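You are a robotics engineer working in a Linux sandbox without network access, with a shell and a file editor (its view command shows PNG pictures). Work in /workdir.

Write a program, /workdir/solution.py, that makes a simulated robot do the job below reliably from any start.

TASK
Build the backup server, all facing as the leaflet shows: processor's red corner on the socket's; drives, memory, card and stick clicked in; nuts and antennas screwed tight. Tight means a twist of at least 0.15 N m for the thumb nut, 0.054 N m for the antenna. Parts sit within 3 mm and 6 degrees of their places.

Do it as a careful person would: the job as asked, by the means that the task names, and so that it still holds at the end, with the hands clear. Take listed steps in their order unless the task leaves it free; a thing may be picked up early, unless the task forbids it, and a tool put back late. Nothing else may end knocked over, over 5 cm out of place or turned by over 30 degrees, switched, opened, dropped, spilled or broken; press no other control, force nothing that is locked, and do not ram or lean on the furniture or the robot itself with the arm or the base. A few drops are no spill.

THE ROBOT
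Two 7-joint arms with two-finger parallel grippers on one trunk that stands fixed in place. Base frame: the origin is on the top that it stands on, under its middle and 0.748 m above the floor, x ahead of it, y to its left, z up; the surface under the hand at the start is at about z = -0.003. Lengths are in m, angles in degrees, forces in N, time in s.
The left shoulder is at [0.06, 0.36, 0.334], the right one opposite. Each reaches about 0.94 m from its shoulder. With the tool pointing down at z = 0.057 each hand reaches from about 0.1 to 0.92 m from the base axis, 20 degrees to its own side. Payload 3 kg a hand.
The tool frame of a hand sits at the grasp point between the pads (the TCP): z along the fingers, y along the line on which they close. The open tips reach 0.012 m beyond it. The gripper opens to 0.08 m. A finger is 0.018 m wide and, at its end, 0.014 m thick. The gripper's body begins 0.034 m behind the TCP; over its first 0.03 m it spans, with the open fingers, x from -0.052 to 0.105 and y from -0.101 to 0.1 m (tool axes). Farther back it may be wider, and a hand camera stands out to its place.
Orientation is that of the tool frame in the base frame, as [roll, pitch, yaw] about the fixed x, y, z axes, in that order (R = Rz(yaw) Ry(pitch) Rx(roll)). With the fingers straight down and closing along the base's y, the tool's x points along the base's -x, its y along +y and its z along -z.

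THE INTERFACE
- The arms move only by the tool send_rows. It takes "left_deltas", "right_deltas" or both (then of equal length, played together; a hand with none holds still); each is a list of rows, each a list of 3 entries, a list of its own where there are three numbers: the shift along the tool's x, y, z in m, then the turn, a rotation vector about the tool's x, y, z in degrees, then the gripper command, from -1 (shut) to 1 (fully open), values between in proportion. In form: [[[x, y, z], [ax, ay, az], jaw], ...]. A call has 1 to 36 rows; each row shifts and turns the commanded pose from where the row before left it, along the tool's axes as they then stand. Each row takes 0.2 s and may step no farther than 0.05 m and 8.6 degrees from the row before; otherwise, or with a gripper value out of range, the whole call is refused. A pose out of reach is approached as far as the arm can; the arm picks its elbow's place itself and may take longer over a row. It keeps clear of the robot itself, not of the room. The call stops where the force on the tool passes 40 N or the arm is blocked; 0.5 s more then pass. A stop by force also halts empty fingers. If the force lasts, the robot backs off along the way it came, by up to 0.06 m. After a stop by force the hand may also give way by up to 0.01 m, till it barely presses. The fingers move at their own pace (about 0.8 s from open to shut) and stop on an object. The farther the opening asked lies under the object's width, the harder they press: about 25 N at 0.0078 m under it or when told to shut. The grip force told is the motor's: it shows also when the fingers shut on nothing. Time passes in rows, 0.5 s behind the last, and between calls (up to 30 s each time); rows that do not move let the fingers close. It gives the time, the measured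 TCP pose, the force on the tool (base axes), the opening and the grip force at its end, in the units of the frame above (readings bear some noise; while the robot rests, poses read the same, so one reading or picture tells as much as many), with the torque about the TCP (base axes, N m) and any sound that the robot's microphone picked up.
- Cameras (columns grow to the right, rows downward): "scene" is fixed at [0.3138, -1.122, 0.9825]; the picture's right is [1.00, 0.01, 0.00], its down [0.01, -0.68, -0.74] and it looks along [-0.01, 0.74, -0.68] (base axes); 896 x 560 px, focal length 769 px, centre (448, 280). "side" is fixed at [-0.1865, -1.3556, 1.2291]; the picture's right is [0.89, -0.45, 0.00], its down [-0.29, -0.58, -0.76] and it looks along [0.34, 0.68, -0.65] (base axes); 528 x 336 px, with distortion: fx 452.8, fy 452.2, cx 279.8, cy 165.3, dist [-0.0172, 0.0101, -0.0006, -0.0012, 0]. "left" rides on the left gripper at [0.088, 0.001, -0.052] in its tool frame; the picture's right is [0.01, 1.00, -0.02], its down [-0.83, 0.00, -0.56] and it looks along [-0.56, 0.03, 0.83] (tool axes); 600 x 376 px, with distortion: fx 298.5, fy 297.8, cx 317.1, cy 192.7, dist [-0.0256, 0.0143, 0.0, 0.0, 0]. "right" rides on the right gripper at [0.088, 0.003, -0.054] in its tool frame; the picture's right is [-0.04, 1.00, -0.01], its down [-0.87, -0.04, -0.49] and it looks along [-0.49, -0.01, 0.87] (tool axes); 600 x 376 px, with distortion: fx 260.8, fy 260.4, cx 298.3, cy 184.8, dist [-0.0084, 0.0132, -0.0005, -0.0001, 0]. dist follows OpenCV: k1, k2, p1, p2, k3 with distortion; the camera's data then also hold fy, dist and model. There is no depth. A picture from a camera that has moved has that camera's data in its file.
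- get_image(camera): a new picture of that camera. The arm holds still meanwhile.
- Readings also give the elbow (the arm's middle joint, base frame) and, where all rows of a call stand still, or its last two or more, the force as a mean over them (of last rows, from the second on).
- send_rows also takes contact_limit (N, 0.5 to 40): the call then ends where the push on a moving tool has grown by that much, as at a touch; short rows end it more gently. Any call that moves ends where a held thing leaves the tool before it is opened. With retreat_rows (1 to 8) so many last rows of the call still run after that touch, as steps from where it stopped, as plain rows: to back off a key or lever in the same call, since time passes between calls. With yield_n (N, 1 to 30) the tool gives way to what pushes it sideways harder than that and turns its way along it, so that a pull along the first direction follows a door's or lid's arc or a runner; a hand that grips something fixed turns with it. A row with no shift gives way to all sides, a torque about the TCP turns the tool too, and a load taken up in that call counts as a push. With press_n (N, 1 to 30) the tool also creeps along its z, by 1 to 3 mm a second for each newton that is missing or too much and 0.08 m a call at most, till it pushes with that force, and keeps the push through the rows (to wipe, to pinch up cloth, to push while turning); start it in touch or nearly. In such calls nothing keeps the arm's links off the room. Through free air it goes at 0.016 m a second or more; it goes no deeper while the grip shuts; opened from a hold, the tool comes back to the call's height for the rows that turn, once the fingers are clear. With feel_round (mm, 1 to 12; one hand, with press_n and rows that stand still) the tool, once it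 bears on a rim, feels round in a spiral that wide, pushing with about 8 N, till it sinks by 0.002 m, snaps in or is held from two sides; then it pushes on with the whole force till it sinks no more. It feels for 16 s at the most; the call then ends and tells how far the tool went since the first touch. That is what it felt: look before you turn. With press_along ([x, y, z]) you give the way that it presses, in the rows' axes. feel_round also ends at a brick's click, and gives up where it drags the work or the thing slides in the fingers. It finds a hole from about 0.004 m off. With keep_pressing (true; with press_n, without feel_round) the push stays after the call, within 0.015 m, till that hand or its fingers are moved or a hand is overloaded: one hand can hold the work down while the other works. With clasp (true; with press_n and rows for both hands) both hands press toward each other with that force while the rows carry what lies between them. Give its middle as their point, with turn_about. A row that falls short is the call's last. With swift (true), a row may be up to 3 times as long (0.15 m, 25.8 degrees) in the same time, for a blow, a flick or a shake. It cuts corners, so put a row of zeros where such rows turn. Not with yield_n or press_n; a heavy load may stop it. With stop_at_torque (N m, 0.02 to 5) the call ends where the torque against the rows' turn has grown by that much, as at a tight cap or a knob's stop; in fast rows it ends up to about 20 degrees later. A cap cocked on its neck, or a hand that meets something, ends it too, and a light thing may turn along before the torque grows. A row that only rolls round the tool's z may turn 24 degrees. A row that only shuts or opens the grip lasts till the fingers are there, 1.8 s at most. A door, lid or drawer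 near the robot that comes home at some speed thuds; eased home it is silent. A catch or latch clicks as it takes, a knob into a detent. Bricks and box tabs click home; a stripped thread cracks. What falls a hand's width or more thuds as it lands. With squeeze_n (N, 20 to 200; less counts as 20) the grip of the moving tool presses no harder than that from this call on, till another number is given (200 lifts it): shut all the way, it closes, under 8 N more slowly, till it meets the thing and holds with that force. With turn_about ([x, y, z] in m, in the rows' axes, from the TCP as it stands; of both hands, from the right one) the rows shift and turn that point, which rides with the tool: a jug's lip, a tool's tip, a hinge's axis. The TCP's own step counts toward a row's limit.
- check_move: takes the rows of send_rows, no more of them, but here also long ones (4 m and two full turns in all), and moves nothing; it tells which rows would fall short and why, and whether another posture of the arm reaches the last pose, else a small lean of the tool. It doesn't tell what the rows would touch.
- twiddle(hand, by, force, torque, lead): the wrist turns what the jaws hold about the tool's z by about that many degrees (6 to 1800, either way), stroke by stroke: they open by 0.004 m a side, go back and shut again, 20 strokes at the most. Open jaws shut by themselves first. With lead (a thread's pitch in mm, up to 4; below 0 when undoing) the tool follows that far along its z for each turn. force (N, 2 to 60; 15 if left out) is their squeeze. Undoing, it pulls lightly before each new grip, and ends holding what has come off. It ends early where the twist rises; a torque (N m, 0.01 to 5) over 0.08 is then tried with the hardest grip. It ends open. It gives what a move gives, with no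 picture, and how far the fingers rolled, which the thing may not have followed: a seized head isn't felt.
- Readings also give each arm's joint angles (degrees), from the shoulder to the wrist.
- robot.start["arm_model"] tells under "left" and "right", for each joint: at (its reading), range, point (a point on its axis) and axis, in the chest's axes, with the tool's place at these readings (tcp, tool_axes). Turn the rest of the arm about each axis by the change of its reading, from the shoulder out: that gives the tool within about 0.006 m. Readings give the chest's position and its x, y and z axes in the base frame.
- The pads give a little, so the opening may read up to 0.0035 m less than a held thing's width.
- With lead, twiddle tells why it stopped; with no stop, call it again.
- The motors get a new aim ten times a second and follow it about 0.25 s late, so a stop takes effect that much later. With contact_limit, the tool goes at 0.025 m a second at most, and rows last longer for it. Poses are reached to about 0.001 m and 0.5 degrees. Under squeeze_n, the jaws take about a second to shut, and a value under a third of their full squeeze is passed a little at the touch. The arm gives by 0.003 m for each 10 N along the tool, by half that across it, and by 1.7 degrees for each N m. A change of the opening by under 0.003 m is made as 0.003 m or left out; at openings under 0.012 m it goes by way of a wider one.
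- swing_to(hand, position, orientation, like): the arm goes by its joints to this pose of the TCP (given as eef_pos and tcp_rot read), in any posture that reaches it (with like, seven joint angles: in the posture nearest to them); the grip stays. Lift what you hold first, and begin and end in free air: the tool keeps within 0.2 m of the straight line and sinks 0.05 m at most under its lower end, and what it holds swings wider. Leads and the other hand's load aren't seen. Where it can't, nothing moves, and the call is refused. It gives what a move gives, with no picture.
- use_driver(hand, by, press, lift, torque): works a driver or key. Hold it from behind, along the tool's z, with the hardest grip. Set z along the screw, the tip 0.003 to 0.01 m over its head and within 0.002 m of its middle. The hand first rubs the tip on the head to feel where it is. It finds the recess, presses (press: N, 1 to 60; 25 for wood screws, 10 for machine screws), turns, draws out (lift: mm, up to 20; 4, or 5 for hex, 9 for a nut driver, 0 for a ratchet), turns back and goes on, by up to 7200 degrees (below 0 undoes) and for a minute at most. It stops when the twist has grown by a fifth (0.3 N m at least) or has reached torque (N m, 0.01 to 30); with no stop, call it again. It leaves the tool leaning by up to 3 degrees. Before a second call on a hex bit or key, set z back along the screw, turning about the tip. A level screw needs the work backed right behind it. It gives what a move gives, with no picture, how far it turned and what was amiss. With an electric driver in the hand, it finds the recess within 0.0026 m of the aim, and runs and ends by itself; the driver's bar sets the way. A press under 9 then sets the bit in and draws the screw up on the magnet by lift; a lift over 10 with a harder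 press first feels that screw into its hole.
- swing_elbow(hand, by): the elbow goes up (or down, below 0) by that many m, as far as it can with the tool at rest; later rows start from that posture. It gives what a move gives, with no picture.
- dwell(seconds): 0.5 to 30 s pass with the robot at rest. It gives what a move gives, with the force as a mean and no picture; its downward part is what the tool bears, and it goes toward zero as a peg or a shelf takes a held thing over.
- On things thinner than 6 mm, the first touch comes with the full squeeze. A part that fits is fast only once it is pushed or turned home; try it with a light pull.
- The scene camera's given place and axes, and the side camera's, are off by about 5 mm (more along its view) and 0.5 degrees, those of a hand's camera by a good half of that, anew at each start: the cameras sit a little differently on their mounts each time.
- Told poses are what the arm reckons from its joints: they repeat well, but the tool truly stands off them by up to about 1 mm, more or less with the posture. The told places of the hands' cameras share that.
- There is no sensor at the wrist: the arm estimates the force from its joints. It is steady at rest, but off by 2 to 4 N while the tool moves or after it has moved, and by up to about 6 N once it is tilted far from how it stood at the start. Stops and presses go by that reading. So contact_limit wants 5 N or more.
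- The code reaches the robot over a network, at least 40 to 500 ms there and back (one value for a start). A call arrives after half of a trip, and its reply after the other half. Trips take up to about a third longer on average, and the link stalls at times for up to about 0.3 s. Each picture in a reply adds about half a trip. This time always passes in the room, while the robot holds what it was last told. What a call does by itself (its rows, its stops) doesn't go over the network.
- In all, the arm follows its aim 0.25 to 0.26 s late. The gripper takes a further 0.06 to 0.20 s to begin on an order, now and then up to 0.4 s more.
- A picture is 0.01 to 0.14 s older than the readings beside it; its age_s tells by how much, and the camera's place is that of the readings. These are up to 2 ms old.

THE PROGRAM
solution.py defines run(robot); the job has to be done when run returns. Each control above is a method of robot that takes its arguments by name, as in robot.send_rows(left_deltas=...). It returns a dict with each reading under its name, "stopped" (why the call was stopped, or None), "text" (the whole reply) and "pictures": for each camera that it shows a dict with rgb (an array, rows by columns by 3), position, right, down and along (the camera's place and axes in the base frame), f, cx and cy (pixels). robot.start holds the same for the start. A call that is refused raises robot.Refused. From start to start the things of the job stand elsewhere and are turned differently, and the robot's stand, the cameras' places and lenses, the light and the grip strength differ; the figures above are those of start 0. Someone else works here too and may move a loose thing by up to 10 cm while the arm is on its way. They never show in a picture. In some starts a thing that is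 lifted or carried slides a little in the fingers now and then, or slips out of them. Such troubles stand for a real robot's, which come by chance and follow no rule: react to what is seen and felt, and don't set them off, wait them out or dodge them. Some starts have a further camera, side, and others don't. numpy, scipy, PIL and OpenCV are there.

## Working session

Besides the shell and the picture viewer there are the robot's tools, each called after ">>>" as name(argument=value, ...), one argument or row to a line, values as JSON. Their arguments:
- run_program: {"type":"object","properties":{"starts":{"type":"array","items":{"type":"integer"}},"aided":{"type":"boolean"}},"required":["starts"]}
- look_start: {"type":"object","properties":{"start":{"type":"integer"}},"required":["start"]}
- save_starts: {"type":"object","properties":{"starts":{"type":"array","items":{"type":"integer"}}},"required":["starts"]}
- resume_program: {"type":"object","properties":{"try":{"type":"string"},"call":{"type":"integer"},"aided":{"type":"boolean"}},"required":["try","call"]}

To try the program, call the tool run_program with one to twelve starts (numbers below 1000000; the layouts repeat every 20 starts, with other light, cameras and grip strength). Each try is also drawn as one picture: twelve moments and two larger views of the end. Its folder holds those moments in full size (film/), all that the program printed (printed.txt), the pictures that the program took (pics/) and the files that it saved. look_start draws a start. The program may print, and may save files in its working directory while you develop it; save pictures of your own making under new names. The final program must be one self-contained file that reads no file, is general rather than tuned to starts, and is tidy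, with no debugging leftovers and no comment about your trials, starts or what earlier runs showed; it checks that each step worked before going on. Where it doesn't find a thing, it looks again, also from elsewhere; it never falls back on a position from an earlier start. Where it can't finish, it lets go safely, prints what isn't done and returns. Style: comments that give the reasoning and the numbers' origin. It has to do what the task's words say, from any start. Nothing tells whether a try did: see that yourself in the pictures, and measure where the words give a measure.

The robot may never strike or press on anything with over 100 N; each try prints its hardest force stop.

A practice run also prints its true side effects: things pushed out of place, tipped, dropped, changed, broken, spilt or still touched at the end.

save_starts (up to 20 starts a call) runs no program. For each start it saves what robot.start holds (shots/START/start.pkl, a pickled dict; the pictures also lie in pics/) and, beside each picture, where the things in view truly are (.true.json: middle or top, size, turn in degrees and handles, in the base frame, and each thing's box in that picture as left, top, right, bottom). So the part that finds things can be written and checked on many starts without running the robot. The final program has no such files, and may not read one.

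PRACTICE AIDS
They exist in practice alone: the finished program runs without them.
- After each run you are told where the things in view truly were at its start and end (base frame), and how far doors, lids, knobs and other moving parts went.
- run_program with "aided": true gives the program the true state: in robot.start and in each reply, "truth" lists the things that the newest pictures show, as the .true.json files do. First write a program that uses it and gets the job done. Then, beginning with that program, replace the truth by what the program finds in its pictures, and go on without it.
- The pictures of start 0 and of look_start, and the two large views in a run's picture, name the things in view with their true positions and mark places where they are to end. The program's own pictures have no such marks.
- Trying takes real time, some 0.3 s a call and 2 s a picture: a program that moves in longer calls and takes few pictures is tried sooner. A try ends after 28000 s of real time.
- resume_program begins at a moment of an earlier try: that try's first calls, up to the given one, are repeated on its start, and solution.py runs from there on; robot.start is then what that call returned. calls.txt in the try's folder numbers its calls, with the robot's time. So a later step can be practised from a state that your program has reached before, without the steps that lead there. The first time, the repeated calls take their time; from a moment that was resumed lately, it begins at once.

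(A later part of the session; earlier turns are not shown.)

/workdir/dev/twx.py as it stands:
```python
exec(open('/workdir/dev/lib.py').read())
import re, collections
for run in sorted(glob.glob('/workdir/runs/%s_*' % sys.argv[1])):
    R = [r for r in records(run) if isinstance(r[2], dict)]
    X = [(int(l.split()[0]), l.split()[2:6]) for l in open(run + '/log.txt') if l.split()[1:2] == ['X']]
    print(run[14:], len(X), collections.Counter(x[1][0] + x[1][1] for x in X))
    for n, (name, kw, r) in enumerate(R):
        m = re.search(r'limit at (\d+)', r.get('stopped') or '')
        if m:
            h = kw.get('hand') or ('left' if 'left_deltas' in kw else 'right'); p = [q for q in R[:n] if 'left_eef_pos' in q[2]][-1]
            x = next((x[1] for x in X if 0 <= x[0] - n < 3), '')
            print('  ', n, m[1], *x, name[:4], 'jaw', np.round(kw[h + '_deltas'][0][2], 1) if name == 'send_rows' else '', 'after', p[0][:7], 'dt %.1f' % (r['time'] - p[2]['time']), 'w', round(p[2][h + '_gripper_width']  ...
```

```bash
cd /workdir && ls && cat dev/final.sh && wc -l src/* && ls runs | tail -12 && grep -n "stopped\|do not get" runs/054_start335/log.txt | head -30
```

```text
__pycache__
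dev
pics
runs
shots
solution.py
src
start0
v
#!/bin/bash
cd /workdir; cat src/*.py | grep -v '#dev$' | python3 -c "
import sys, re
sys.stdout.write(re.sub(r'\n{2,}(?=# -{20,}\n# \w)', '\n\n\n', sys.stdin.read()))" > solution.py; python3 -m py_compile solution.py; python3 dev/names.py
    17 src/10_head.py
   212 src/20_geom.py
   153 src/30_models.py
   244 src/40_vision.py
   207 src/45_find.py
   142 src/46_fallen.py
   211 src/48_scene.py
   282 src/50_arm.py
   205 src/55_grip.py
   858 src/60_job.py
  2531 total
053_start290
053_start302
053_start309
053_start312
054_start322
054_start323
054_start325
054_start329
054_start330
054_start332
054_start335
054_start336
220:917   STOP stopped in row 32 (right hand): the held thing left the tool; the commanded pose is now the measured one thud [238.  87. 201.]
221:917   TROUBLE stopped in row 32 (right hand): the held thing left the tool; the commanded pose
281:1173   STOP stopped in row 5 (right hand): the force on the tool passed its limit at 55 N (the readings are from after the None [ 286. -314.   82.]
282:1173   TROUBLE stopped in row 5 (right hand): the force on the tool passed its limit at 55 N (t
287:1187   STOP stopped in row 5 (right hand): the force on the tool passed its limit at 52 N (the readings are from after the None [ 285. -315.   82.]
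288:1187   TROUBLE stopped in row 5 (right hand): the force on the tool passed its limit at 52 N (t
293:1201   STOP stopped in row 5 (right hand): the force on the tool passed its limit at 53 N (the readings are from after the None [ 292. -316.   80.]
294:1201   TROUBLE stopped in row 5 (right hand): the force on the tool passed its limit at 53 N (t
298:1217   STOP stopped in row 6 (left hand): the force on the tool passed its limit at 49 N (the readings are from after the  None [ 289. -324.   83.]
299:1217   TROUBLE stopped in row 6 (left hand): the force on the tool passed its limit at 49 N (th
303:1229   STOP stopped in row 6 (left hand): the force on the tool passed its limit at 49 N (the readings are from after the  None [ 288. -325.   83.]
304:1229   TROUBLE stopped in row 6 (left hand): the force on the tool passed its limit at 49 N (th
308:1241   STOP stopped in row 6 (left hand): the force on the tool passed its limit at 55 N (the readings are from after the  None [ 288. -325.   82.]
309:1241   TROUBLE stopped in row 6 (left hand): the force on the tool passed its limit at 55 N (th
315:1264   TROUBLE the fingers do not get round it
```

```bash
cd /workdir && python dev/twx.py 054 2>&1 | head -40; cat dev/l.sh; cat dev/tr.sh
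```

```text
054_start322 0 Counter()
054_start323 0 Counter()
   129 78 send jaw -1.0 after send_ro dt 1.2 w 35.0 35.0 g 24.5 [ 40  16  19 165   0   0 -96] yaw -26.2 [ 0.1  0.  -0.4]
054_start325 0 Counter()
054_start329 0 Counter()
   266 40 send jaw -1.0 after send_ro dt 1.2 w 3.2 3.2 g 44.9 [ 64   9   2 168 -15   3 -86] yaw 13.5 [ 0.2  0.3 -0.7]
054_start330 0 Counter()
054_start332 0 Counter()
   553 81 twid jaw  after send_ro dt 13.4 w 22.1 21.6 g 30.1 [  6   7  53 160 -21  17  60] yaw 160.6 [-6.5  3.9  0.1]
054_start335 0 Counter()
   1173 55 send jaw 1.0 after send_ro dt 1.6 w 80.0 80.0 g 0.2 [ 31  -6 -20 167  -3  46  19] yaw 173.3 [ -2.4  -0.6 -13.2]
   1187 52 send jaw 1.0 after send_ro dt 1.6 w 80.0 80.0 g 0.1 [ -5  -6  18 167   3  46  13] yaw 174.3 [ -2.6  -1.3 -13.7]
   1201 53 send jaw 1.0 after send_ro dt 1.6 w 80.0 80.0 g 0.1 [ -6  -6  18 168   3  44  13] yaw 174.9 [ -0.7  -0.8 -11.4]
   1217 49 send jaw 1.0 after send_ro dt 1.9 w 79.8 79.8 g 0.1 [43 66 36 61 -4 75 63] yaw 176.8 [-5.1 -3.2 -8.6]
   1229 49 send jaw 1.0 after send_ro dt 1.9 w 79.8 79.8 g 0.1 [44 65 34 62 -3 74 63] yaw 176.7 [-6.8 -3.3 -8.8]
   1241 55 send jaw 1.0 after send_ro dt 1.9 w 79.8 79.8 g 0.1 [45 65 33 61 -3 75 62] yaw 176.6 [-7.1 -3.4 -7.8]
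054_start336 0 Counter()
   616 46 send jaw -1.0 after send_ro dt 1.2 w 28.1 20.2 g 18.3 [ 26  18  44 150 -38  21 -63] yaw 12.1 [-1.   2.2 -1. ]
   622 40 send jaw -1.0 after send_ro dt 1.4 w 29.2 20.5 g 18.4 [ 26  18  44 150 -38  21 -63] yaw 12.5 [-0.8  2.5 -0.2]
#!/bin/bash
# RUN a b [width]
sed 's/np.float64//g;s/array//g;s/  */ /g;s/\[ /[/g;s/ \]/]/g' /workdir/runs/$1/log.txt | awk -v a=$2 -v b=$3 '{n=$1; sub("~","",n)} n+0>=a && n+0<=b' | grep -v "^~.* \(server\|option\|twiddle\)" | cut -c1-${4:-150}
#!/bin/bash
for r in /workdir/runs/$1_*; do echo "== ${r##*start} $(tail -1 $r/printed.txt | cut -c1-60)"; grep -a "STOP\|TROUBLE\|VERDICT\|GIVEN\|not entered\|TIGHT\|MOVED\|DRAG\|Trace" $r/log.txt | sed "s/np.float64//g;s/stopped in row//;s/the force on the tool//;s/(the readings are from after the//;s/the commanded pose is now the measured one//;s/('antenna', ., 'missing'),\?//g;s/  */ /g" | grep -v "TROUBLE [0-9]\|VERDICT \(good\|\[ *\]\)" | cut -c1-120 | head -${2:-12}; done
```

```bash
cd /workdir && bash dev/l.sh 054_start335 880 1420 170 | head -130
```

```text
893 twiddle [-0.3 -0.1 1.6] the twist at the wrist rose to the torqu 64.0
899 twiddle [-0.1 0.8 1.6] the twist at the wrist rose to the torqu 22.0
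901 == boot stick [339. -433. 26.] 1856s
901 option (87, (30.2)) right w 7 lean 35 along 0
903 NO UNTWIST False [183. -39. 170.]
909 located 2 [0.5 -1.4 0.1 0. 0. -2.3] 0.41 0.27 0 [0.5 0.3 0.6] y2 t0 
~912 pre 0.56 [0.5 0.3 0.6] y2 t0
~914 width 7.1 7.0 31.0 [0.7 0.3 0.7]
917 STOP stopped in row 32 (right hand): the held thing left the tool; the commanded pose is now the measured one thud [238. 87. 201.]
917 TROUBLE stopped in row 32 (right hand): the held thing left the tool; the commanded pose
918 == boot stick None 1898s
939 found boot stick 0.59 (([-1. , 0.6]), ([137.5, 97.2, -3.3, 89.1, 14.6, 14.6]), '[0.3 1.3 0.5] y0 t90')
943 pick (36, (3.4)) right w 16 lean 15 [0. 10.6 10.1 58.1 -58.1 75.7]
949 located 2 [-0.1 0.8 -0.1 0. 0.1 0.] 0.54 0.27 90 [0.3 0.5 0.6] y0 t90 
~952 pre 0.62 [0.3 0.5 0.6] y0 t90
~954 width 16.4 16.5 30.7 [-0.2 0.3 0.6]
958 meeting 16 [0. 0. 49.1 -127.3 127.3 0.] [379.9 -1.8 314.8 -0.3 -79.6 -161.3]
965 offered 2 [0.3 0.9 -0.4 0.5 0.2 0.5] 0.48 [-0.3 -0.2 0.8] y-1 t52
~969 width 16.8 16.5 30.3 [1.1 0.9 3.1]
~975 held 0.49 0.48 [0.3 -1.7 0.1 -0.2 -0. -0.1] [0.4 -1. -0.2] y-1 t1
~977 held 0.47 0.5 [0.2 -7.4 0.5 -6.6 -0. -0.] [0.7 -1.2 0.1] y-1 t1
997 not entered [-0.3 0.6 0.9] [-0.4 1.1 0.9] [0. -0.1 0.9] [0.2 1.3 0.9] [0.3 -3. 1.2] y0 t5
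999 held 0.19 0.53 [0.8 -5.2 -0.1 -4.7 -0.2 -0.] [0.6 -3.2 0.4] y0 t5
~1001 held 0.46 0.41 [-0.4 -12.8 -2.1 -14.5 0.1 0.] [-0. 0.6 0.5] y0 t1
1001 server 2 [0.1 0.1 0.1 0. -0. -0.1] [(0.42), (0.42)]
~1003 entered 1 [-0.3 0.1 -3.6]
~1004 pushed 1 ((-0.0), 3) [0. -0.3] [0. 0. -0. -0.1 0.1 0.1] snap lean 5
1007 == hard drive [183. -204. -3.] 2086s
~1009 untwist 0 120 0 [-4. -17. 73. 167. 55. 22. -79.] [40. -40. 16. 162. 16. 57. -53.]
1010 pick (23, (8.1)) left w 68 lean 0 [-0. 7.7 71.3 69.3 -69.3 69.3]
1016 located 2 [-0.1 0.2 0.5 0.1 0. 180.] 0.54 0.27 90 [0.2 -1.3 -1.] y38 t90 [0.0, 0.23]
1016 MOVED hard drive [0.4 -14. -15.4] y2 t57
1038 closer 0.54 [249. -319. 35.]
1041 no viewpoint
1041 no viewpoint
1044 no viewpoint
1047 no viewpoint
1047 found hard drive 0.65 (([-1. , 0.69]), ([168.9, -250.9, -2.1, -89.3, 13.2, -13.2]), '[0.2 -1.1 -0.8] y38 t90')
1051 pick (23, (5.7)) left w 68 lean 0 [0. -7.7 71.3 -69.3 -69.3 -69.3]
1057 located 2 [0.2 0.3 0.3 0. -0. -0.] 0.45 0.4 90 [0.1 -1.6 -1.3] y38 t90 [0.0, 0.0]
1060 pre 0.63 [0.1 -1.6 -1.3] y38 t90
~1062 width 67.8 68.5 30.9 [-1.3 4.4 12.2]
1066 meeting 9 [0. 0. 93.1 171.7 -0. 54.1] [417.8 34.4 280. -41.9 -60. 148.3]
1073 offered 2 [1.8 -0.7 -0.9 -0.3 -0.8 0.2] 0.67 [-0. -0. -0.2] y21 t52
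~1078 width 9.2 9.0 31.3 [0.3 0.4 3.9]
~1089 entered 1 [0.5 -0.5 -4.1]
1101 pushed 12 ((2.2), 5) ((2.1), 9) ((2.1), 12) [-2.7 -1.3] [-0.5 -0.1 2.1 -0. 0.1 0.] snap lean 35
~1110 seated [-0.1 -0.2 1.1] 0.1 0.77 true [0.1 0.1 1.] y0 t0
1110 == hard drive [183. -204. -2.] 2313s
~1112 untwist 0 120 1 [4. -6. 58. 149. 8. 34. -109.] [60. -16. 1. 143. 0. 53. -103.]
1116 pick (23, (8.5)) left w 68 lean 0 [0. -7.7 71.3 -69.3 -69.3 -69.3]
1122 located 2 [0. 0. 0. 0. 0. 0.] 0.02 0.4 90 [97.3 -37.1 -90.5] y104 t57 [-0.4, 0.0]
1122 MOVED hard drive [0.2 -1.7 0.5] y-1 t0
1122 MOVED hard drive [97.3 -37.1 -90.5] y104 t57
1144 found hard drive 0.64 (([-1. , 0.66]), ([290.6, -321.6, 8.1, 43.2, -46.3, -85.]), '[0.1 0.4 -0.] y-179 t57')
1162 found hard drive 0.55 (([-1. , 0.6]), ([294.6, -323. , 3.6, 41.7, -46.1, -85.4]), '[-0.4 0.9 5.9] y-179 t57')
1163 pick (15, (5.1)) right w 68 lean 34 [0. 7.7 48.8 69.3 -69.3 69.3]
~1165 untwist 0 190 0 [-19. -3. 49. 131. 19. 85. 21.] [20. -42. -12. 150. 1. 105. 18.]
1171 located 2 [-1.1 1.1 0.1 0.5 0.7 0.] 0.57 0.4 56 [0.1 0.3 5.8] y-179 t57 [0.0, 0.0]
1173 STOP stopped in row 5 (right hand): the force on the tool passed its limit at 55 N (the readings are from after the None [286. -314. 82.]
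1173 TROUBLE stopped in row 5 (right hand): the force on the tool passed its limit at 55 N (t
1176 == hard drive [255. -319. 32.] 2468s
1177 pick (17, (5.7)) right w 68 lean 34 [0. 7.7 48.8 69.3 -69.3 69.3]
~1179 untwist 0 50 0 [28. -14. -21. 168. -2. 52. 14.] [-10. -31. 18. 164. 12. 82. 1.]
1185 located 2 [-0.2 -0.3 0.2 0.3 0.3 -0.3] 0.59 0.4 57 [-0. 0.8 5.6] y-179 t58 [0.0, 0.0]
1187 STOP stopped in row 5 (right hand): the force on the tool passed its limit at 52 N (the readings are from after the None [285. -315. 82.]
1187 TROUBLE stopped in row 5 (right hand): the force on the tool passed its limit at 52 N (t
1190 == hard drive [254. -319. 31.] 2493s
1191 pick (12, (5.7)) right w 68 lean 33 [0. 7.7 41.3 69.3 -69.3 69.3]
~1193 untwist 0 50 0 [-5. -14. 16. 168. 9. 52. 5.] [-11. -32. 18. 164. 13. 81. -1.]
1199 located 2 [-0.2 0.3 0.1 0.4 0.2 0.] 0.56 0.4 57 [-0. 0.9 5.5] y-180 t58 [0.0, 0.0]
1201 STOP stopped in row 5 (right hand): the force on the tool passed its limit at 53 N (the readings are from after the None [292. -316. 80.]
1201 TROUBLE stopped in row 5 (right hand): the force on the tool passed its limit at 53 N (t
1204 == hard drive [254. -319. 31.] 2516s
1208 pick (18, (5.7)) left w 68 lean 33 [0. 7.7 48.8 69.3 -69.3 69.3]
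1215 located 2 [0. 0.9 -3.3 1.1 0.1 -0.] 0.59 0.4 58 [-0.2 1.1 8.8] y-180 t58 [0.0, 0.0]
1217 STOP stopped in row 6 (left hand): the force on the tool passed its limit at 49 N (the readings are from after the None [289. -324. 83.]
1217 TROUBLE stopped in row 6 (left hand): the force on the tool passed its limit at 49 N (th
1220 == hard drive [257. -320. 29.] 2554s
1221 pick (18, (5.6)) left w 68 lean 32 [0. 7.7 48.8 69.3 -69.3 69.3]
1227 located 2 [0.1 -0.2 -0.2 0. -0. 0.1] 0.59 0.4 58 [-0.2 0.9 9.9] y-180 t58 [0.0, 0.0]
1229 STOP stopped in row 6 (left hand): the force on the tool passed its limit at 49 N (the readings are from after the None [288. -325. 83.]
1229 TROUBLE stopped in row 6 (left hand): the force on the tool passed its limit at 49 N (th
1232 == hard drive [257. -320. 29.] 2575s
1233 pick (18, (5.4)) left w 68 lean 32 [0. 7.7 48.8 69.3 -69.3 69.3]
1239 located 2 [1.1 -1.1 -1.1 -0.2 -0.2 0.5] 0.54 0.4 58 [-1. 1.8 11.] y-180 t58 [0.0, 0.0]
1241 STOP stopped in row 6 (left hand): the force on the tool passed its limit at 55 N (the readings are from after the None [288. -325. 82.]
1241 TROUBLE stopped in row 6 (left hand): the force on the tool passed its limit at 55 N (th
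1244 == hard drive [257. -321. 28.] 2595s
1245 pick (28, (4.5)) left w 68 lean 32 [-0. 7.7 71.3 69.3 69.3 -69.3]
1251 located 2 [-0.4 -1.3 -6.1 -1.2 -0.3 0.8] 0.54 0.4 57 [-0.4 1.7 17.1] y180 t58 [0.0, 0.0]
1255 pre 0.02 [-0.3 0.6 18.7] y180 t60
1261 located 2 [-0.7 2.9 3.6 2.9 0.5 -1.3] 0.54 0.4 60 [-0.1 -0.4 15.5] y-180 t60 [0.0, 0.0]
1264 TROUBLE the fingers do not get round it
1267 == hard drive [260. -320. 27.] 2633s
~1269 untwist 0 190 0 [31. 72. 60. 73. -32. 71. -100.] [49. 42. 30. 60. 8. 91. -109.]
1270 pick (39, (5.4)) left w 68 lean 15 [0. 9.6 48.8 80.2 80.2 -61.5]
1276 located 2 [0. 0. 0. 0. 0. 0.] 0.32 0.4 62 [1.5 -5.9 24.9] y-179 t62 [0.0, 0.0]
1276 MOVED hard drive [1.5 -5.9 24.9] y-179 t62
1298 found hard drive 0.6 (([1.05, 0.6]), ([338.8, -317. , 1.7, 0. , 0. , 87.6]), '[0. -0.2 0.5] y0 t0')
~1310 located 2 [0.3 -0.1 -0.5 0. -0. -0.] 0.51 0.27 0 [-0.3 -0.1 1.] y0 t0 [0.37, 0.0]
1310 MOVED hard drive [0. 10.1 0.8] y-1 t0
1332 found hard drive 0.62 (([0.92, 0.62]), ([402.3, -322. , 1.3, 0. , 0. , 87.4]), '[-0. 0.3 0.9] y0 t0')
~1344 located 2 [0.1 -0.1 -0. -0. 0. 0.] 0.51 0.27 0 [-0.4 0.1 1.] y0 t0 [0.36, 0.0]
~1347 pre 0.57 [-0.4 0.1 1.] y0 t0
~1349 width 68.3 68.5 31.1 [1.2 1.6 3.2]
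~1352 held 0.68 0.68 [0.1 1.1 0.4 0.8 -0. -0.1] [-0. 0.5 0.4] y0 t0
~1354 held 0.57 0.57 [0.5 0.8 0.1 0.7 -0.1 -0.1] [-0.2 0.4 0.4] y0 t0
~1356 entered 1 [0.1 -0.1 -4.6]
~1360 pushed 3 ((2.4), 3) ((2.2), 10) ((1.0), 19) [-6.6 10.6] [-0.1 0.1 1. 0.1 0. -0.1] snap lean 0
1363 == hard drive [250. -319. 35.] 2859s
~1365 untwist 0 50 0 [1. -18. 66. 158. 31. 34. 33.] [45. -19. 18. 157. 9. 41. 48.]
1366 pick (18, (25.6)) left w 68 lean 33 [0. -7.7 48.8 -69.3 -69.3 -69.3]
1372 located 2 [-0.3 1.2 -8. 2.3 -9.9 -179.4] 0.44 0.27 63 [-0.1 0.2 20.3] y-180 t62 [-0.8, 0.0]
1373 pick (18, (23.5)) left w 68 lean 27 [0. 7.7 48.8 69.3 -69.3 69.3]
1379 located 2 [0. 0. 0. 0. 0. 0.] 0.37 0.4 62 [-0.1 0.2 20.3] y-180 t62 [0.0, 0.0]
1379 MOVED hard drive [-0.1 0.2 20.3] y-180 t62
1401 found hard drive 0.59 (([-1. , 0.59]), ([277.3, -322. , 10.6, -48.2, -46.2, 78.4]), '[0.2 0.2 -0.4] y0 t62')
1405 pick (17, (6.3)) left w 68 lean 29 [0. -7.7 48.8 -69.3 69.3 69.3]
1412 located 2 [0.3 0.2 0.5 -1. 0.1 0.6] 0.42 0.4 62 [-0.2 -0.9 -0.9] y0 t62 [0.0, 0.0]
~1415 pre 0.5 [-0.2 -0.9 -0.9] y0 t62
~1417 width 67.8 68.5 30.3 [-1.2 0.9 2.6]
1420 untwist 60 120 0 [32. 73. 57. 75. -31. 66. -100.] [54. 47. 26. 59. 7. 77. -114.]
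```

```bash
cd /workdir && bash dev/l.sh 054_start323 90 150 170; cat src/55_grip.py
```

```text
100 server [296.5 -70.4 -9.2 -0. 0. -26.4] 0.964019065648655 17 leaflet [543. -42.5 0.9 0. 0. -3.7]
~100 found cooling fan 0.7 1 (([0.52, 0.7]), ([443.9, 336.4, -1. , 0. , 0. , 90.5]), '[-0.4 -0.1 0.2] y0 t0')
~100 found heat sink 0.76 1 (([0.48, 0.76]), ([357.4, 335.3, -0.6, 0. , 0. , 90.7]), '[-0.3 0.4 -0.9] y0 t0')
~100 found memory module 0.59 1 (([0.57, 0.59]), ([292.1, 349.5, -0.8, 0. , 0. , 95.2]), '[-0.5 0.1 -0.7] y0 t0')
~100 found memory module 0.57 1 (([0.51, 0.57]), ([246.3, 324.1, -1. , 0. , 0. , 90.2]), '[-1.1 0.3 -0.5] y0 t0')
~100 found hard drive 0.52 0 (([0.81, 0.52]), ([384.7, -288.4, -1. , 0. , 0. , 89.9]), '[-0.6 -0.3 -0.2] y0 t0')
~100 found hard drive 0.48 0 (([0.89, 0.48]), ([336.6, -288.4, -0.8, 0. , 0. , 89.9]), '[-0.6 -0.4 -0.4] y0 t0')
~100 found hard drive 0.47 0 (([0.93, 0.47]), ([288.4, -288. , -0.8, 0. , 0. , 89.9]), '[-1. -0.6 -0.4] y0 t0')
~100 found hard drive 0.46 0 (([0.83, 0.46]), ([240.5, -288. , -0.3, 0. , 0. , 90.1]), '[-1. -0.5 -0.9] y0 t0')
100 found network card 0.43 0 (([0.3 , 0.43]), ([244.1, -408.4, -1.1, 0. , 0. , -89.9]), '[0.6 1.1 -0.] y0 t1')
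~100 found boot stick 0.5 0 (([0.81, 0.5]), ([320.9, -409.4, -0.8, 0. , 0. , 69.8]), '[-0.2 -1.3 -0.] y-2 t0')
~100 found antenna 0.61 1 (([0.6 , 0.61]), ([457. , -298.2, -1.9, 0. , 0. , -0.4]), '[1. 0.2 0.7] y0 t0')
~100 found antenna 0.6 1 (([0.62, 0.6]), ([457. , -385. , -1.5, 0. , 0. , 0.5]), '[1.8 87. 0.3] y0 t0')
~100 found processor 0.6 1 (([0.49, 0.6]), ([298.9, 206.5, 7. , 0. , 0. , 172.4]), '[-0.2 0.4 0.5] y1 t0')
~100 found thumb nut 0.64 1 (([0.53, 0.64]), ([440.6, 151.7, -8.8, 0. , 0. , 0.]), '[0.4 -0.7 0.1] y0 t0')
~100 found thumb nut 0.63 1 (([0.55, 0.63]), ([375.2, 190. , -1. , 0. , 0. , -2.]), '[-0.2 -1. 0.3] y0 t0')
~100 found coin cell 0.59 1 (([0.33, 0.59]), ([222. , 245.4, -0.9, 0. , 0. , 87.3]), '[-0.4 0. 0.3] y-1 t0')
100 == processor [299. 206. 10.] 109s
~102 untwist 0 50 0 [-3. 38. 69. 121. -42. 57. -146.] [57. 11. 5. 121. -1. 52. -173.]
~114 located 2 [0.6 0.1 0.8 0. 0. 0.6] 0.61 0.27 0 [-0.8 0.3 -0.3] y0 t0 [0.45, -0.51, -0.54, -0.58]
~117 pre 0.68 [-0.8 0.3 -0.3] y0 t0
~119 width 35.0 36.0 24.3 [1.3 0.5 -0.2]
~128 entered 2 [0.5 0.3 -1.] [-0.3 0.4 -3.6]
129 STOP stopped in row 2 (right hand): the force on the tool passed its limit at 78 N (the readings are from after the None [209. -66. 26.]
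~129 pushed 2 ((-0.4), 4) ((-0.8), 0) [0.1 -0.5] [0.1 0. -0.8 0.1 -0. 0.1] None lean 5
~138 seated [0. 0.8 -0.1] 0.4 0.62 true [0.8 1.2 -0.2] y0 t0
138 == memory module [246. 324. 14.] 207s
~146 located 2 [-0.6 0.8 -0.1 0. 0. -0.2] 0.58 0.27 0 [-0.5 -0.5 -0.4] y0 t0 
~149 pre 0.76 [-0.5 -0.5 -0.4] y0 t0


# ---------------------------------------------------------------------------------------------
# Ways to hold a part
# ---------------------------------------------------------------------------------------------

BETWEEN_PADS = lattice(np.linspace(-8, 8, 7), np.arange(-45, 45.1, 0.25), (-4, 2, 8, 10, 11.5))
SIDES = [turn(), turn(x=180), turn(x=90), turn(x=-90), turn(y=90), turn(y=-90)]
MEETING_PLACE = (380, 0, 330)       # in easy reach of both hands, and over the leaflet's top
PARTING = 80                        # how far a hand draws back from a meeting
HOVER = 10                          # of the fingertips over a part, before they go down
DRAG = 35                           # frees a finger's thickness even beside a part that rolls, and so goes half as far
HOPELESS = 400                      # of an arm's effort


@dataclass(eq=False)
class Grip:
    """A hand on a part, in the part's frame."""

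    arm: Arm
    part: Part
    hold: np.ndarray                # the tool's pose
    lift: np.ndarray                # the shift that takes the fingers off it
    width: float
    opening: float
    cost: float
    seat: np.ndarray = None         # where it goes in the server's frame; None if to the other hand

    @property
    def tool(self):
        return self.part.body.pose @ self.hold

    @property
    def hover(self):
        return self.part.body.pose @ shift(*self.lift) @ self.hold

    @property
    def tips(self):
        """The middles of the open fingers' ends."""
        return apply(self.tool, [(0, side * (self.width / 2 + 12), TIP) for side in (-1, 1)])

    @property
    def overlap(self):
        """How far the fingers reach down the part."""
        return length(self.lift) - HOVER

    def hand(self, pose, opening, touch=0.0):
        """The hand with the part at that pose, less the mm by which the fingertips may stop short at a touch."""
        return [one.at(shift(z=touch * (one.shape is FINGER)) @ one.pose) for one in self.arm.hand(pose @ self.hold, opening)]


def between_pads(hold, planned):
    """The hold once the pads have centred the part and laid it flat against them, as in the planned one."""
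    off = inverse(hold) @ planned
    return hold @ inverse(shift(y=-off[1, 3]) @ turn(*np.degrees(np.cross(off[:3, 1], [0, 1, 0]))))


def grips_at(arms, part, base, headings, pitches, cost=0.0):
    """The grips that have the fingertips at `base`, a pose in the part's frame with z towards the hand."""
    body = part.body.at(np.eye(4))
    clear = apply(inverse(base), body.corners)[:, 2].max() + HOVER
    for heading, pitch in itertools.product(headings, pitches):
        over_tips = TIP * np.cos(np.radians(pitch)) + 9 * abs(np.sin(np.radians(pitch)))
        tool = tool_pose((0, 0, over_tips), heading, pitch)
        met = BETWEEN_PADS[body.distance(apply(base @ tool, BETWEEN_PADS)) < 0.1, 1]
        if len(met) and np.ptp(met) < WIDEST - 5:
            tool, width = tool @ shift(y=(met.min() + met.max()) / 2), np.ptp(met)
            # Taken by its ends, a plate is centred where its slot leaves least play; the cell's rim is round.
            poor = 25 * (part.kind.clicks and width < 12) + 50 * (part.kind is CELL and width > 12)
            for arm in arms:
                yield Grip(arm, part, base @ tool, clear * base[:3, 2], width, min(width + 12, WIDEST),
                           cost + 1.2 * abs(pitch) + poor)


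def grips_from_top(arms, part, seats, server):
    """The grips with which a part can go into one of the seats; at need higher up, or off a plate's middle."""
    kind, seated = part.kind, part.seat is not None
    plate = kind in (MEMORY, CARD, DRIVE)
    offsets = 3 if kind is CARD else 5 if plate else 1              # a pad on its chip's edge would skew the card
    for more, along in itertools.product((0, 3, 7)[:2 + plate], (0, -8, 8, -16, 16)[:offsets]):
        headings = (0, 180) if along else range(0, 360, kind.headings)
        pitches = [0] if kind.tight and seated else range(-60, 61, 15 if kind.tight else 10 if along else 5)
        base = shift(along, 0, kind.tips * server.scale + more)
        cost = 150 * more / (kind.shape.high[2] - kind.tips) + 4 * abs(along)
        for grip, seat in itertools.product(grips_at(arms, part, base, headings, pitches, cost), seats):
            tool = server.pose @ seat @ grip.hold
            regrip = bool(kind.tight) and lean_of(tool) < 179       # the wrist screws only about its own axis
            folded = bool(kind.tight) * max(420 - length(grip.arm.wrist(tool)), 0)
            yield replace(grip, seat=seat, cost=grip.cost + grip.arm.effort(tool) + 90 * regrip + 0.2 * folded)


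def grips_from_above(arms, part):
    """The grips that pick a part up however it lies, some off its middle to leave the other hand room."""
    body = part.body
    round_one = part.kind is (NUT if abs(body.pose[2, 2]) > 0.7 else CELL)     # as seen from above
    spin = turn(z=bool(part.kind.tight) * np.degrees(np.arctan2(-body.pose[2, 0], body.pose[2, 1])))   # lays its x level
    for side, across in itertools.product(spin @ SIDES, range(0, 180, 30 if round_one else 90)):
        if (body.pose @ side)[2, 2] > 0.6:
            frame = shift(*body.shape.middle * body.scale) @ side @ turn(z=across)
            long, _, high = np.ptp(apply(inverse(frame), body.shape.corners), axis=0)
            depth = min(high * body.scale - 0.3, 20) - high * body.scale / 2
            for along in np.arange(-30, 31, 7.5):               # at 7.5 a pad still covers a round part's middle
                if abs(along) < 0.48 * long:
                    yield from grips_at(arms, part, frame @ shift(along, 0, -depth), (0, 180), range(-45, 46, 15),
                                        0.5 * abs(along))


def rough_grips(arms, part):
    """Random grips that are shallower than those, and askew: the part rights itself between the pads."""
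    random, plain = np.random.default_rng(len(part.missed) + part.passed_over), list(grips_from_above(arms[:1], part))
    for grip in random.choice(plain, 1500) if plain else ():
        askew, less = random.uniform(-25, 25, 3) * random.random(), random.uniform(0, max(grip.overlap - 4, 0))
        aside = random.triangular(-8, 0, 8)
        tips = shift(*less * unit(grip.lift)) @ grip.hold @ shift(aside, 0, TIP) @ turn(*askew) @ turn(y=180)
        for rough in grips_at(arms, part, tips, [0], [0], grip.cost + 4 * (less + abs(aside)) + 2 * length(askew)):
            if rough.width > grip.width - 1.5:                  # both pads still reach its sides
                yield rough


def with_room(grips, scene):
    """Those grips for which the hand has room where the part is: the easiest first, those that keep failing later."""
    def cost_of(grip):
        missed = sum(ramp(length(grip.tips - tip), 30, 5).sum() for tips in grip.part.missed for tip in tips)
        alike = sum((hold * grip.hold)[:3, :3].sum() > 2        # under 60 degrees apart
                    for arm, hold in grip.part.tried if arm is grip.arm)
        return grip.cost + grip.arm.effort(grip.tool) + 12 * missed + 15 * max(alike - 2, 0)

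    def room_for(grip):
        part = grip.part
        if part.seat is not None or not part.was_lost:
            return scene.room(grip.hand(part.body.pose, grip.opening), part)
        hand = grip.hand(part.body.pose, grip.opening, 4)
        gaps = [(min(one.gap(holder) for one in hand[2:]), holder) for holder in scene.holders]
        return min([scene.room(hand, part)] + [gap for gap, holder in gaps if gap < 3 and not stands_in(part.body, holder)])

    cramped, rooms = [], {}
    for cost, grip in sorted(((cost_of(grip), grip) for grip in grips), key=lambda pair: pair[0]):
        if cost > HOPELESS:
            break
        for grip.opening in (grip.opening, min(grip.width + 6, WIDEST)):
            key = grip.arm, grip.hold.tobytes(), grip.opening
            if key not in rooms:
                rooms[key] = room_for(grip)
            grip.note = round(cost), round(rooms[key], 1) #dev
            if rooms[key] >= (3 if grip.part.seat is None else 1):      # the server is known more exactly
                yield grip
                break
        else:
            cramped += [grip] * int(rooms[key] > 0)
    yield from cramped


def fits_at_seat(grip, scene, spare=1.5):
    return scene.room(grip.hand(scene.server.pose @ grip.seat, grip.width + 5, 1.5), grip.part) > spare


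def meetings(giver, takers):
    """Each (taker, the part's pose between the hands) that keeps the hands apart, the easiest first."""
    def pose_for(taker, swivel):
        one, other = giver.hold[:3, 2], taker.hold[:3, 2]
        across = unit(other - one + 1e-3) * giver.arm.side      # each hand comes from its own side,
        ahead = unit(np.cross(across, -one - other + 0.05 * (giver.hold[:3, 0] + taker.hold[:3, 0] + 0.1)))
        pose = shift(*-giver.hold[:3, 3])                       # and both alike from above
        pose[:3] = np.array([ahead, across, np.cross(ahead, across)]) @ pose[:3]
        return shift(*MEETING_PLACE) @ turn(z=swivel) @ pose

    found = []
    for taker in takers:
        giving, taking = giver.hand(np.eye(4), giver.width + 3), taker.hand(np.eye(4), taker.width + 3)
        taking += fingers(taker.hold, max(taker.width - 5, 0))  # or a giver's finger might feel like the part
        if giving[0].gap(taking[0]) > 4:
            gap = min(one.gap(other) for one in giving for other in taking)
            for pose in [pose_for(taker, swivel) for swivel in (0, 30, -30) if gap > 1.5]:
                effort = sum(grip.arm.effort(pose @ grip.hold @ shift(z=-back)) / 2
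                             for grip in (giver, taker) for back in (0, PARTING))
                found.append((taker.cost + effort - 4 * min(gap, 6), taker, pose))
    return [option[1:] for option in sorted(found, key=lambda option: option[0])]


def drags(arms, part, scene):
    """Each (arm, pose of the shut fingers on the part's top, shift) that draws it into the open, the best first."""
    body, things = part.body, scene.bodies(part) + scene.holders
    around = np.vstack([body.world(body.shape.frame) + step for step in ring(0, 0, 30, 5, 6)])

    def gap(way):
        return min(body.at(shift(*way + 2 * UP) @ body.pose).gap(other) for other in things)

    def merit(way):
        """Where it did not get before, something unknown is in the way, such as a mat's edge."""
        barred = sum(unit(way) @ unit(aim - body.middle) for aim in part.dragged if 0.7 < length(aim - body.middle) / DRAG < 1.3)
        return np.log(5 + np.min([other.distance(around + way) for other in things], axis=0).clip(0)).mean() - barred

    least = min(gap(0), 0) - 0.5
    free = [list(itertools.takewhile(lambda way: gap(way) > least, np.linspace(0, far, 8))) for far in ring(0, 0, 2 * DRAG, 0)]
    for way in sorted((ways[-1] for ways in free if len(ways) > 2), key=merit, reverse=True):
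        tools = [(arm, tool_pose(body.middle + ahead * unit(way) + 60 * UP, heading, pitch), abs(pitch) + 2 * ahead)
                 for arm in arms for ahead in (-6, 0, 6, 10) for heading in range(0, 360, 15) for pitch in (0, 20, -20, 40, -40)]
        found = 0
        for arm, tool, cost in sorted(tools, key=lambda one: one[0].effort(shift(z=-45) @ one[1]) + one[2])[:400]:
            for _ in range(6):
                tool = shift(z=-min(finger.gap(body) for finger in fingers(tool, 0))) @ tool
            if found < 3 and all(scene.room(arm.hand(shift(*share * way) @ tool, 0), part) > 1 for share in (0, 1, 0.5)):
                found += 1
                yield arm, tool, way
```

```bash
cd /workdir && cat src/50_arm.py
```

```text
# ---------------------------------------------------------------------------------------------
# An arm
# ---------------------------------------------------------------------------------------------

ROW_SHIFT, ROW_TURN, ROW_ROLL = 45.0, 8.0, 23.0      # a little inside the interface's limits
ROWS_A_CALL, WIDEST = 36, 80.0
LEAST_SQUEEZE, FULL_SQUEEZE = 20, 200                # the ends of squeeze_n's range
WRIST_BEHIND_TCP, WRIST_CRANK = 207.0, 88.0          # from the arm's model
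NEAREST = 320.0                                      # of the wrist to the shoulder; the elbow ends at 300
EASY_STRETCH, FULL_STRETCH = 690.0, 718.0            # from the shoulder to the forearm's end
OTHER_SHOULDER = 215.0                               # nearer to it, the wrist meets the other arm
TWIST_MIDDLE = -45.0                                 # the last joint runs from -209 to 119


class Trouble(Exception):
    """Something did not go as planned; the text says what."""


def tool_pose(place, heading=0.0, pitch=0.0):
    """Fingers down. At heading 0 the camera is on the robot's side; a pitch below 0 lifts it."""
    return shift(*place) @ turn(z=heading) @ turn(y=180 - pitch)


def heading_of(pose):
    """The tool's turn about the vertical, apart from its lean."""
    return np.degrees(np.arctan2(-pose[0, 1] - pose[1, 0], pose[1, 1] - pose[0, 0]))


def line(start, end, step=ROW_SHIFT):
    way, roll = end[:3, 3] - start[:3, 3], rotvec(inverse(start) @ end)
    count = int(max(length(way) / step, length(roll) / (ROW_TURN if length(roll[:2]) > 1e-6 else ROW_ROLL))) + 1
    return [shift(*way * k / count) @ start @ turn(*roll * k / count) for k in range(1, count + 1)]


class Arm:
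    def __init__(self, robot, name):
        self.robot, self.name = robot, name
        self.side = 1 if name == 'left' else -1
        self.reply = robot.start
        self.shoulder = 1000 * (np.array(robot.start['chest position']) + robot.start['arm_model'][name]['point'][0])
        self.aside = tool_pose((260, self.side * 690, 340), self.side * 60)
        self.opening = WIDEST
        self.heard = None                               # of a catch: 'snap' as it takes, 'pop' as it lets go
        self.aim, self.trust = self.pose, 1
        self.mount = Mount()
        self.look()                                     # tells where the camera sits

    @property
    def pose(self):
        pose = shift(*1000 * np.array(self.reply[self.name + '_eef_pos']))
        pose[:3, :3] = Rotation.from_euler('xyz', self.reply[self.name + '_tcp_rot'], degrees=True).as_matrix()
        return pose

    @property
    def width(self):
        return 1000 * self.reply[self.name + '_gripper_width']

    @property
    def force(self):
        return np.array(self.reply[self.name + '_force'])

    @property
    def joints(self):
        return self.reply[self.name + '_joint angles']

    def call(self, control, **arguments):
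        """Use a control. Gives the reason if it was stopped."""
        try:
            self.reply = getattr(self.robot, control)(**arguments)
        except self.robot.Refused as refusal:
            raise Trouble(str(refusal)) from refusal
        for sound in str(self.reply.get('heard')).split(', '):
            self.heard = sound if sound in ('snap', 'pop') else self.heard
        if control != 'send_rows' or self.reply['stopped']:
            self.aim, self.trust = self.pose, 0
        if self.reply['stopped'] and 'asked' not in self.reply['stopped'] or self.reply.get('heard') and 'snap' not in self.reply['heard']: log('  STOP', str(self.reply['stopped'])[:110], self.reply.get('heard'), self.pose[:3, 3].round()) #dev
        return self.reply['stopped']

    def correct_aim(self):
        """Rows start from the commanded pose, which is not told; a free hand stands at it.

        The joints move in least steps, so one reading is some 0.3 mm off, and several are averaged.
        """
        off = inverse(self.aim) @ self.pose
        self.trust = 1 if (apart(self.aim, self.pose) > (2.5, 1.2)).any() else min(self.trust + 1, 4)
        self.aim = self.aim @ shift(*off[:3, 3] / self.trust) @ turn(*rotvec(off) / self.trust)

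    def rows(self, poses, start):
        """One row for each pose, rounded as the robot rounds them so that no error adds up."""
        rows = []
        for pose in poses:
            step = inverse(start) @ pose
            move, roll = step[:3, 3].round(1), rotvec(step).round(1)
            rows.append([(move / 1000).tolist(), roll.tolist(), 2 * self.opening / WIDEST - 1])
            start = start @ shift(*move) @ turn(*roll)
        return rows, start

    def follow(self, poses, step=ROW_SHIFT, free=True, **options):
        """Go through the poses on straight lines. Gives the reason if the arm was stopped."""
        while poses:
            poses = [pose for a, b in zip([self.aim] + poses, poses) for pose in line(a, b, step)]
            (rows, aim), poses = self.rows(poses[:ROWS_A_CALL], self.aim), poses[ROWS_A_CALL:]
            stopped = self.call('send_rows', **{self.name + '_deltas': rows}, **options)
            if stopped:
                return stopped
            self.aim = aim
            if free:
                self.correct_aim()
            if poses and (apart(self.aim, aim) > (6, 2.5)).any():
                return 'the hand fell short'
        return None

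    def move(self, poses, step=ROW_SHIFT):
        """Go through free air, and make sure of the arrival."""
        for way in (poses, poses[-1:]):
            stopped = self.follow(way, step)
            off = apart(self.pose, poses[-1]).max()
            if stopped or off > 15:
                break
            if off < 2.5:
                return
        raise Trouble(stopped or 'the hand fell short')

    def rise(self, height):
        """Go straight up; leaning outwards and at last by the joints, if the arm is in its own way."""
        above = shift(z=height) @ self.aim
        for pose in (above, self.eased(above)):
            self.follow([pose], 6)
            if apart(self.pose, pose).max() < 15:
                return
        self.swing(pose, self.joints)

    def roll(self, angle, lead=0.0):
        """Turn about the tool's z, and follow a thread of that lead."""
        stopped = self.follow([self.aim @ shift(z=lead * part / 360) @ turn(z=part) for part in (angle / 2, angle)],
                              free=False)
        if stopped:
            raise Trouble(stopped)

    def feel_to(self, pose, step, limit):
        """Go straight towards the pose till the push has grown by the limit (N). True at a touch."""
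        way = unit((pose - self.aim)[:3, 3])
        stopped = self.follow([pose], step, free=False, contact_limit=limit)
        if stopped and 'the force on the tool' not in stopped:      # a hard touch may pass 40 N for a moment
            raise Trouble(stopped)
        if stopped and 'as was asked' in stopped:                   # the commanded pose stays on the line
            self.aim, self.trust = shift(*way * (way @ (self.pose - pose)[:3, 3])) @ pose, 1
        return bool(stopped)

    def lean_on(self, pose):
        """Aim at a pose beyond a touch: the arm gives like a spring. True if that has passed its limit of 40 N."""
        stopped = self.follow([pose, pose], 2, free=False)
        if stopped and 'the force on the tool' not in stopped:
            raise Trouble(stopped)
        return bool(stopped)

    def press(self, upon, depth):
        """Push straight down on the line under that pose, aiming `depth` under the present height.

        The arm gives twice as much along the tool as across it, so a leaning tool has to aim aside, too.
        """
        give = UP + upon[2, 2] * upon[:3, 2]
        return self.lean_on(shift(*(self.pose - upon)[2, 3] * UP - depth * give / give[2]) @ upon)

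    def posture(self, pose, shoulder=None):
        """Joint angles to aim at: the elbow up, where it has most room, or else the shoulder at that bearing."""
        bearing = float(np.degrees(self.polar(pose)[0]))
        shoulder = bearing if shoulder is None else shoulder
        return [-self.side * shoulder, -20, -self.side * (bearing - shoulder), 140, 0, 60,
                float(TWIST_MIDDLE + self.side * self.twist(pose))]

    def swing(self, pose, like=None):
        """Go there by the joints. False, with nothing moved, if the robot finds no way."""
        angles = Rotation.from_matrix(pose[:3, :3]).as_euler('xyz', degrees=True)
        try:
            self.call('swing_to', hand=self.name, position=(pose[:3, 3] / 1000).tolist(), orientation=angles.tolist(),
                      like=list(like or self.posture(pose)))
        except Trouble:
            log('  NO SWING', np.round(self.joints)) #dev
            return False
        return True

    def bend_wrist(self):
        """With the hand nearly in line with the forearm, twiddle jerks by some mm; a lower elbow bends the wrist.

        It is lowered only a little, as the forearm twists with it, and a twisted arm chatters sooner.
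        """
        if self.joints[5] < 16.5:
            self.call('swing_elbow', hand=self.name, by=-0.012)
            log('  elbow', np.round(self.joints), quiet=True) #dev

    def set_jaws(self, opening, squeeze=FULL_SQUEEZE):
        self.opening = min(opening, WIDEST)
        self.follow([self.aim], free=False, squeeze_n=squeeze)

    def shut_gently(self):
        """For a thing that is fixed: jaws that meet it off centre at their full pace set the arm chattering."""
        self.set_jaws(0, LEAST_SQUEEZE)

    def polar(self, pose):
        """A pose as bearing and distance from the shoulder, height, unwrapped heading and lean."""
        place, wrist = pose[:3, 3] - self.shoulder, self.wrist(pose)
        middle = np.degrees(np.arctan2(wrist[1], wrist[0])) + self.side * TWIST_MIDDLE
        heading = middle + wrap(heading_of(pose) - middle)
        lean = rotvec(pose @ inverse(tool_pose(place, heading)))
        return np.r_[np.arctan2(place[1], place[0]), length(place[:2]), pose[2, 3], heading, lean]

    def wrist(self, pose):
        return (pose[:3, 3] - WRIST_BEHIND_TCP * pose[:3, 2] - self.shoulder)[:2]

    def twist(self, pose):
        """About how far the last joint is from the middle of its range."""
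        return wrap(heading_of(pose) - np.degrees(np.arctan2(*self.wrist(pose)[::-1])) - self.side * TWIST_MIDDLE)

    def stretch(self, pose):
        """The distance from the shoulder to the forearm's end, which is cranked off the tool's axis."""
        x, y, z = apply(inverse(pose), self.shoulder)
        return np.hypot(np.hypot(x, y) - WRIST_CRANK, z + WRIST_BEHIND_TCP)

    def strain(self, pose):
        """The level shift that would bring the wrist into easy reach, and clear of the other arm."""
        own = self.wrist(pose)
        other = own + (0, 2 * self.shoulder[1])
        return (unit(own) * (max(NEAREST - length(own), 0) - max(self.stretch(pose) - EASY_STRETCH, 0))
                + unit(other) * max(OTHER_SHOULDER - length(other), 0))

    def effort(self, pose):
        """A cost that grows towards the limits of elbow and last joint."""
        if self.stretch(pose) > FULL_STRETCH:
            return np.inf
        distance, twist = length(self.wrist(pose)), abs(self.twist(pose))
        return (2 * length(self.strain(pose)) + 3 * max(0, 285 - distance)
                + 0.02 * distance + 0.03 * twist + 2 * max(0, twist - 130))

    def eased(self, pose, part=1.0):
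        """The pose with the tool leant about the TCP so that the wrist is in easy reach."""
        strain = self.strain(pose)
        lean = part * np.degrees(np.arcsin(min(length(strain) / WRIST_BEHIND_TCP, 0.7)))
        return nudged(pose, np.r_[0, 0, 0, lean * np.cross(UP, np.r_[unit(strain), 0])], pose[:3, 3])

    def raised(self, pose, height, farther):
        """An easy pose over the one given: at that height at least, and that much farther from the shoulder."""
        outwards = unit((pose[:3, 3] - self.shoulder)[:2])
        return self.eased(shift(*farther * outwards, max(height - pose[2, 3], 0)) @ pose)

    def route(self, start, end, height=0.0):
        """Up to that height at least, round the shoulder (turning as the last joint allows), and down."""
        a, b = self.polar(start), self.polar(end)
        corners = [a, *(np.r_[over[:2], max(over[2], height), over[3:]] for over in (a, b)), b]
        poses = []
        for one, other in zip(corners, corners[1:]):
            change = other - one
            way = length([change[0] * max(a[1], b[1]), change[1], change[2]])
            count = int(np.ceil(max(way / ROW_SHIFT, length(change[3:]) / ROW_TURN) * 1.02 - 1e-3))
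            for bearing, distance, z, heading, *lean in np.linspace(one, other, count + 1)[1:]:
                place = np.r_[self.shoulder[:2] + distance * np.array([np.cos(bearing), np.sin(bearing)]), z]
                away = min(length(place - pose[:3, 3]) for pose in (start, end))
                poses.append(self.eased(shift(*place) @ turn(*lean) @ tool_pose((0, 0, 0), heading), min(away / 60, 1)))
        return poses or [end]

    def reaches(self, poses):
        """Whether the arm can go through the poses from where it is."""
        picked = [poses[i] for i in sorted(set(np.linspace(len(poses) - 1, 0, ROWS_A_CALL).round().astype(int)))]
        try:
            reply = self.robot.check_move(**{self.name + '_deltas': self.rows(picked, self.aim)[0]})
        except self.robot.Refused:
            return False
        return 'fall short' not in reply['text']

    def hand(self, pose, opening):
        return [Body(PALM, pose), Body(CAMERA, pose @ self.mount.pose)] + fingers(pose, opening)

    def look(self):
        return View(self.robot.get_image(camera=self.name)['pictures'][self.name], self.mount, self.pose, self.width)

    def viewpoint(self, target, distance, heading, slant):
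        """The tool's pose whose camera looks at the target, `slant` degrees off straight down."""
        camera = self.mount.pose
        pose = tool_pose((0, 0, 0), heading, slant - np.degrees(np.arctan2(-camera[0, 2], camera[2, 2])))
        return shift(*target - apply(pose @ camera, [0, 0, distance])) @ pose
```

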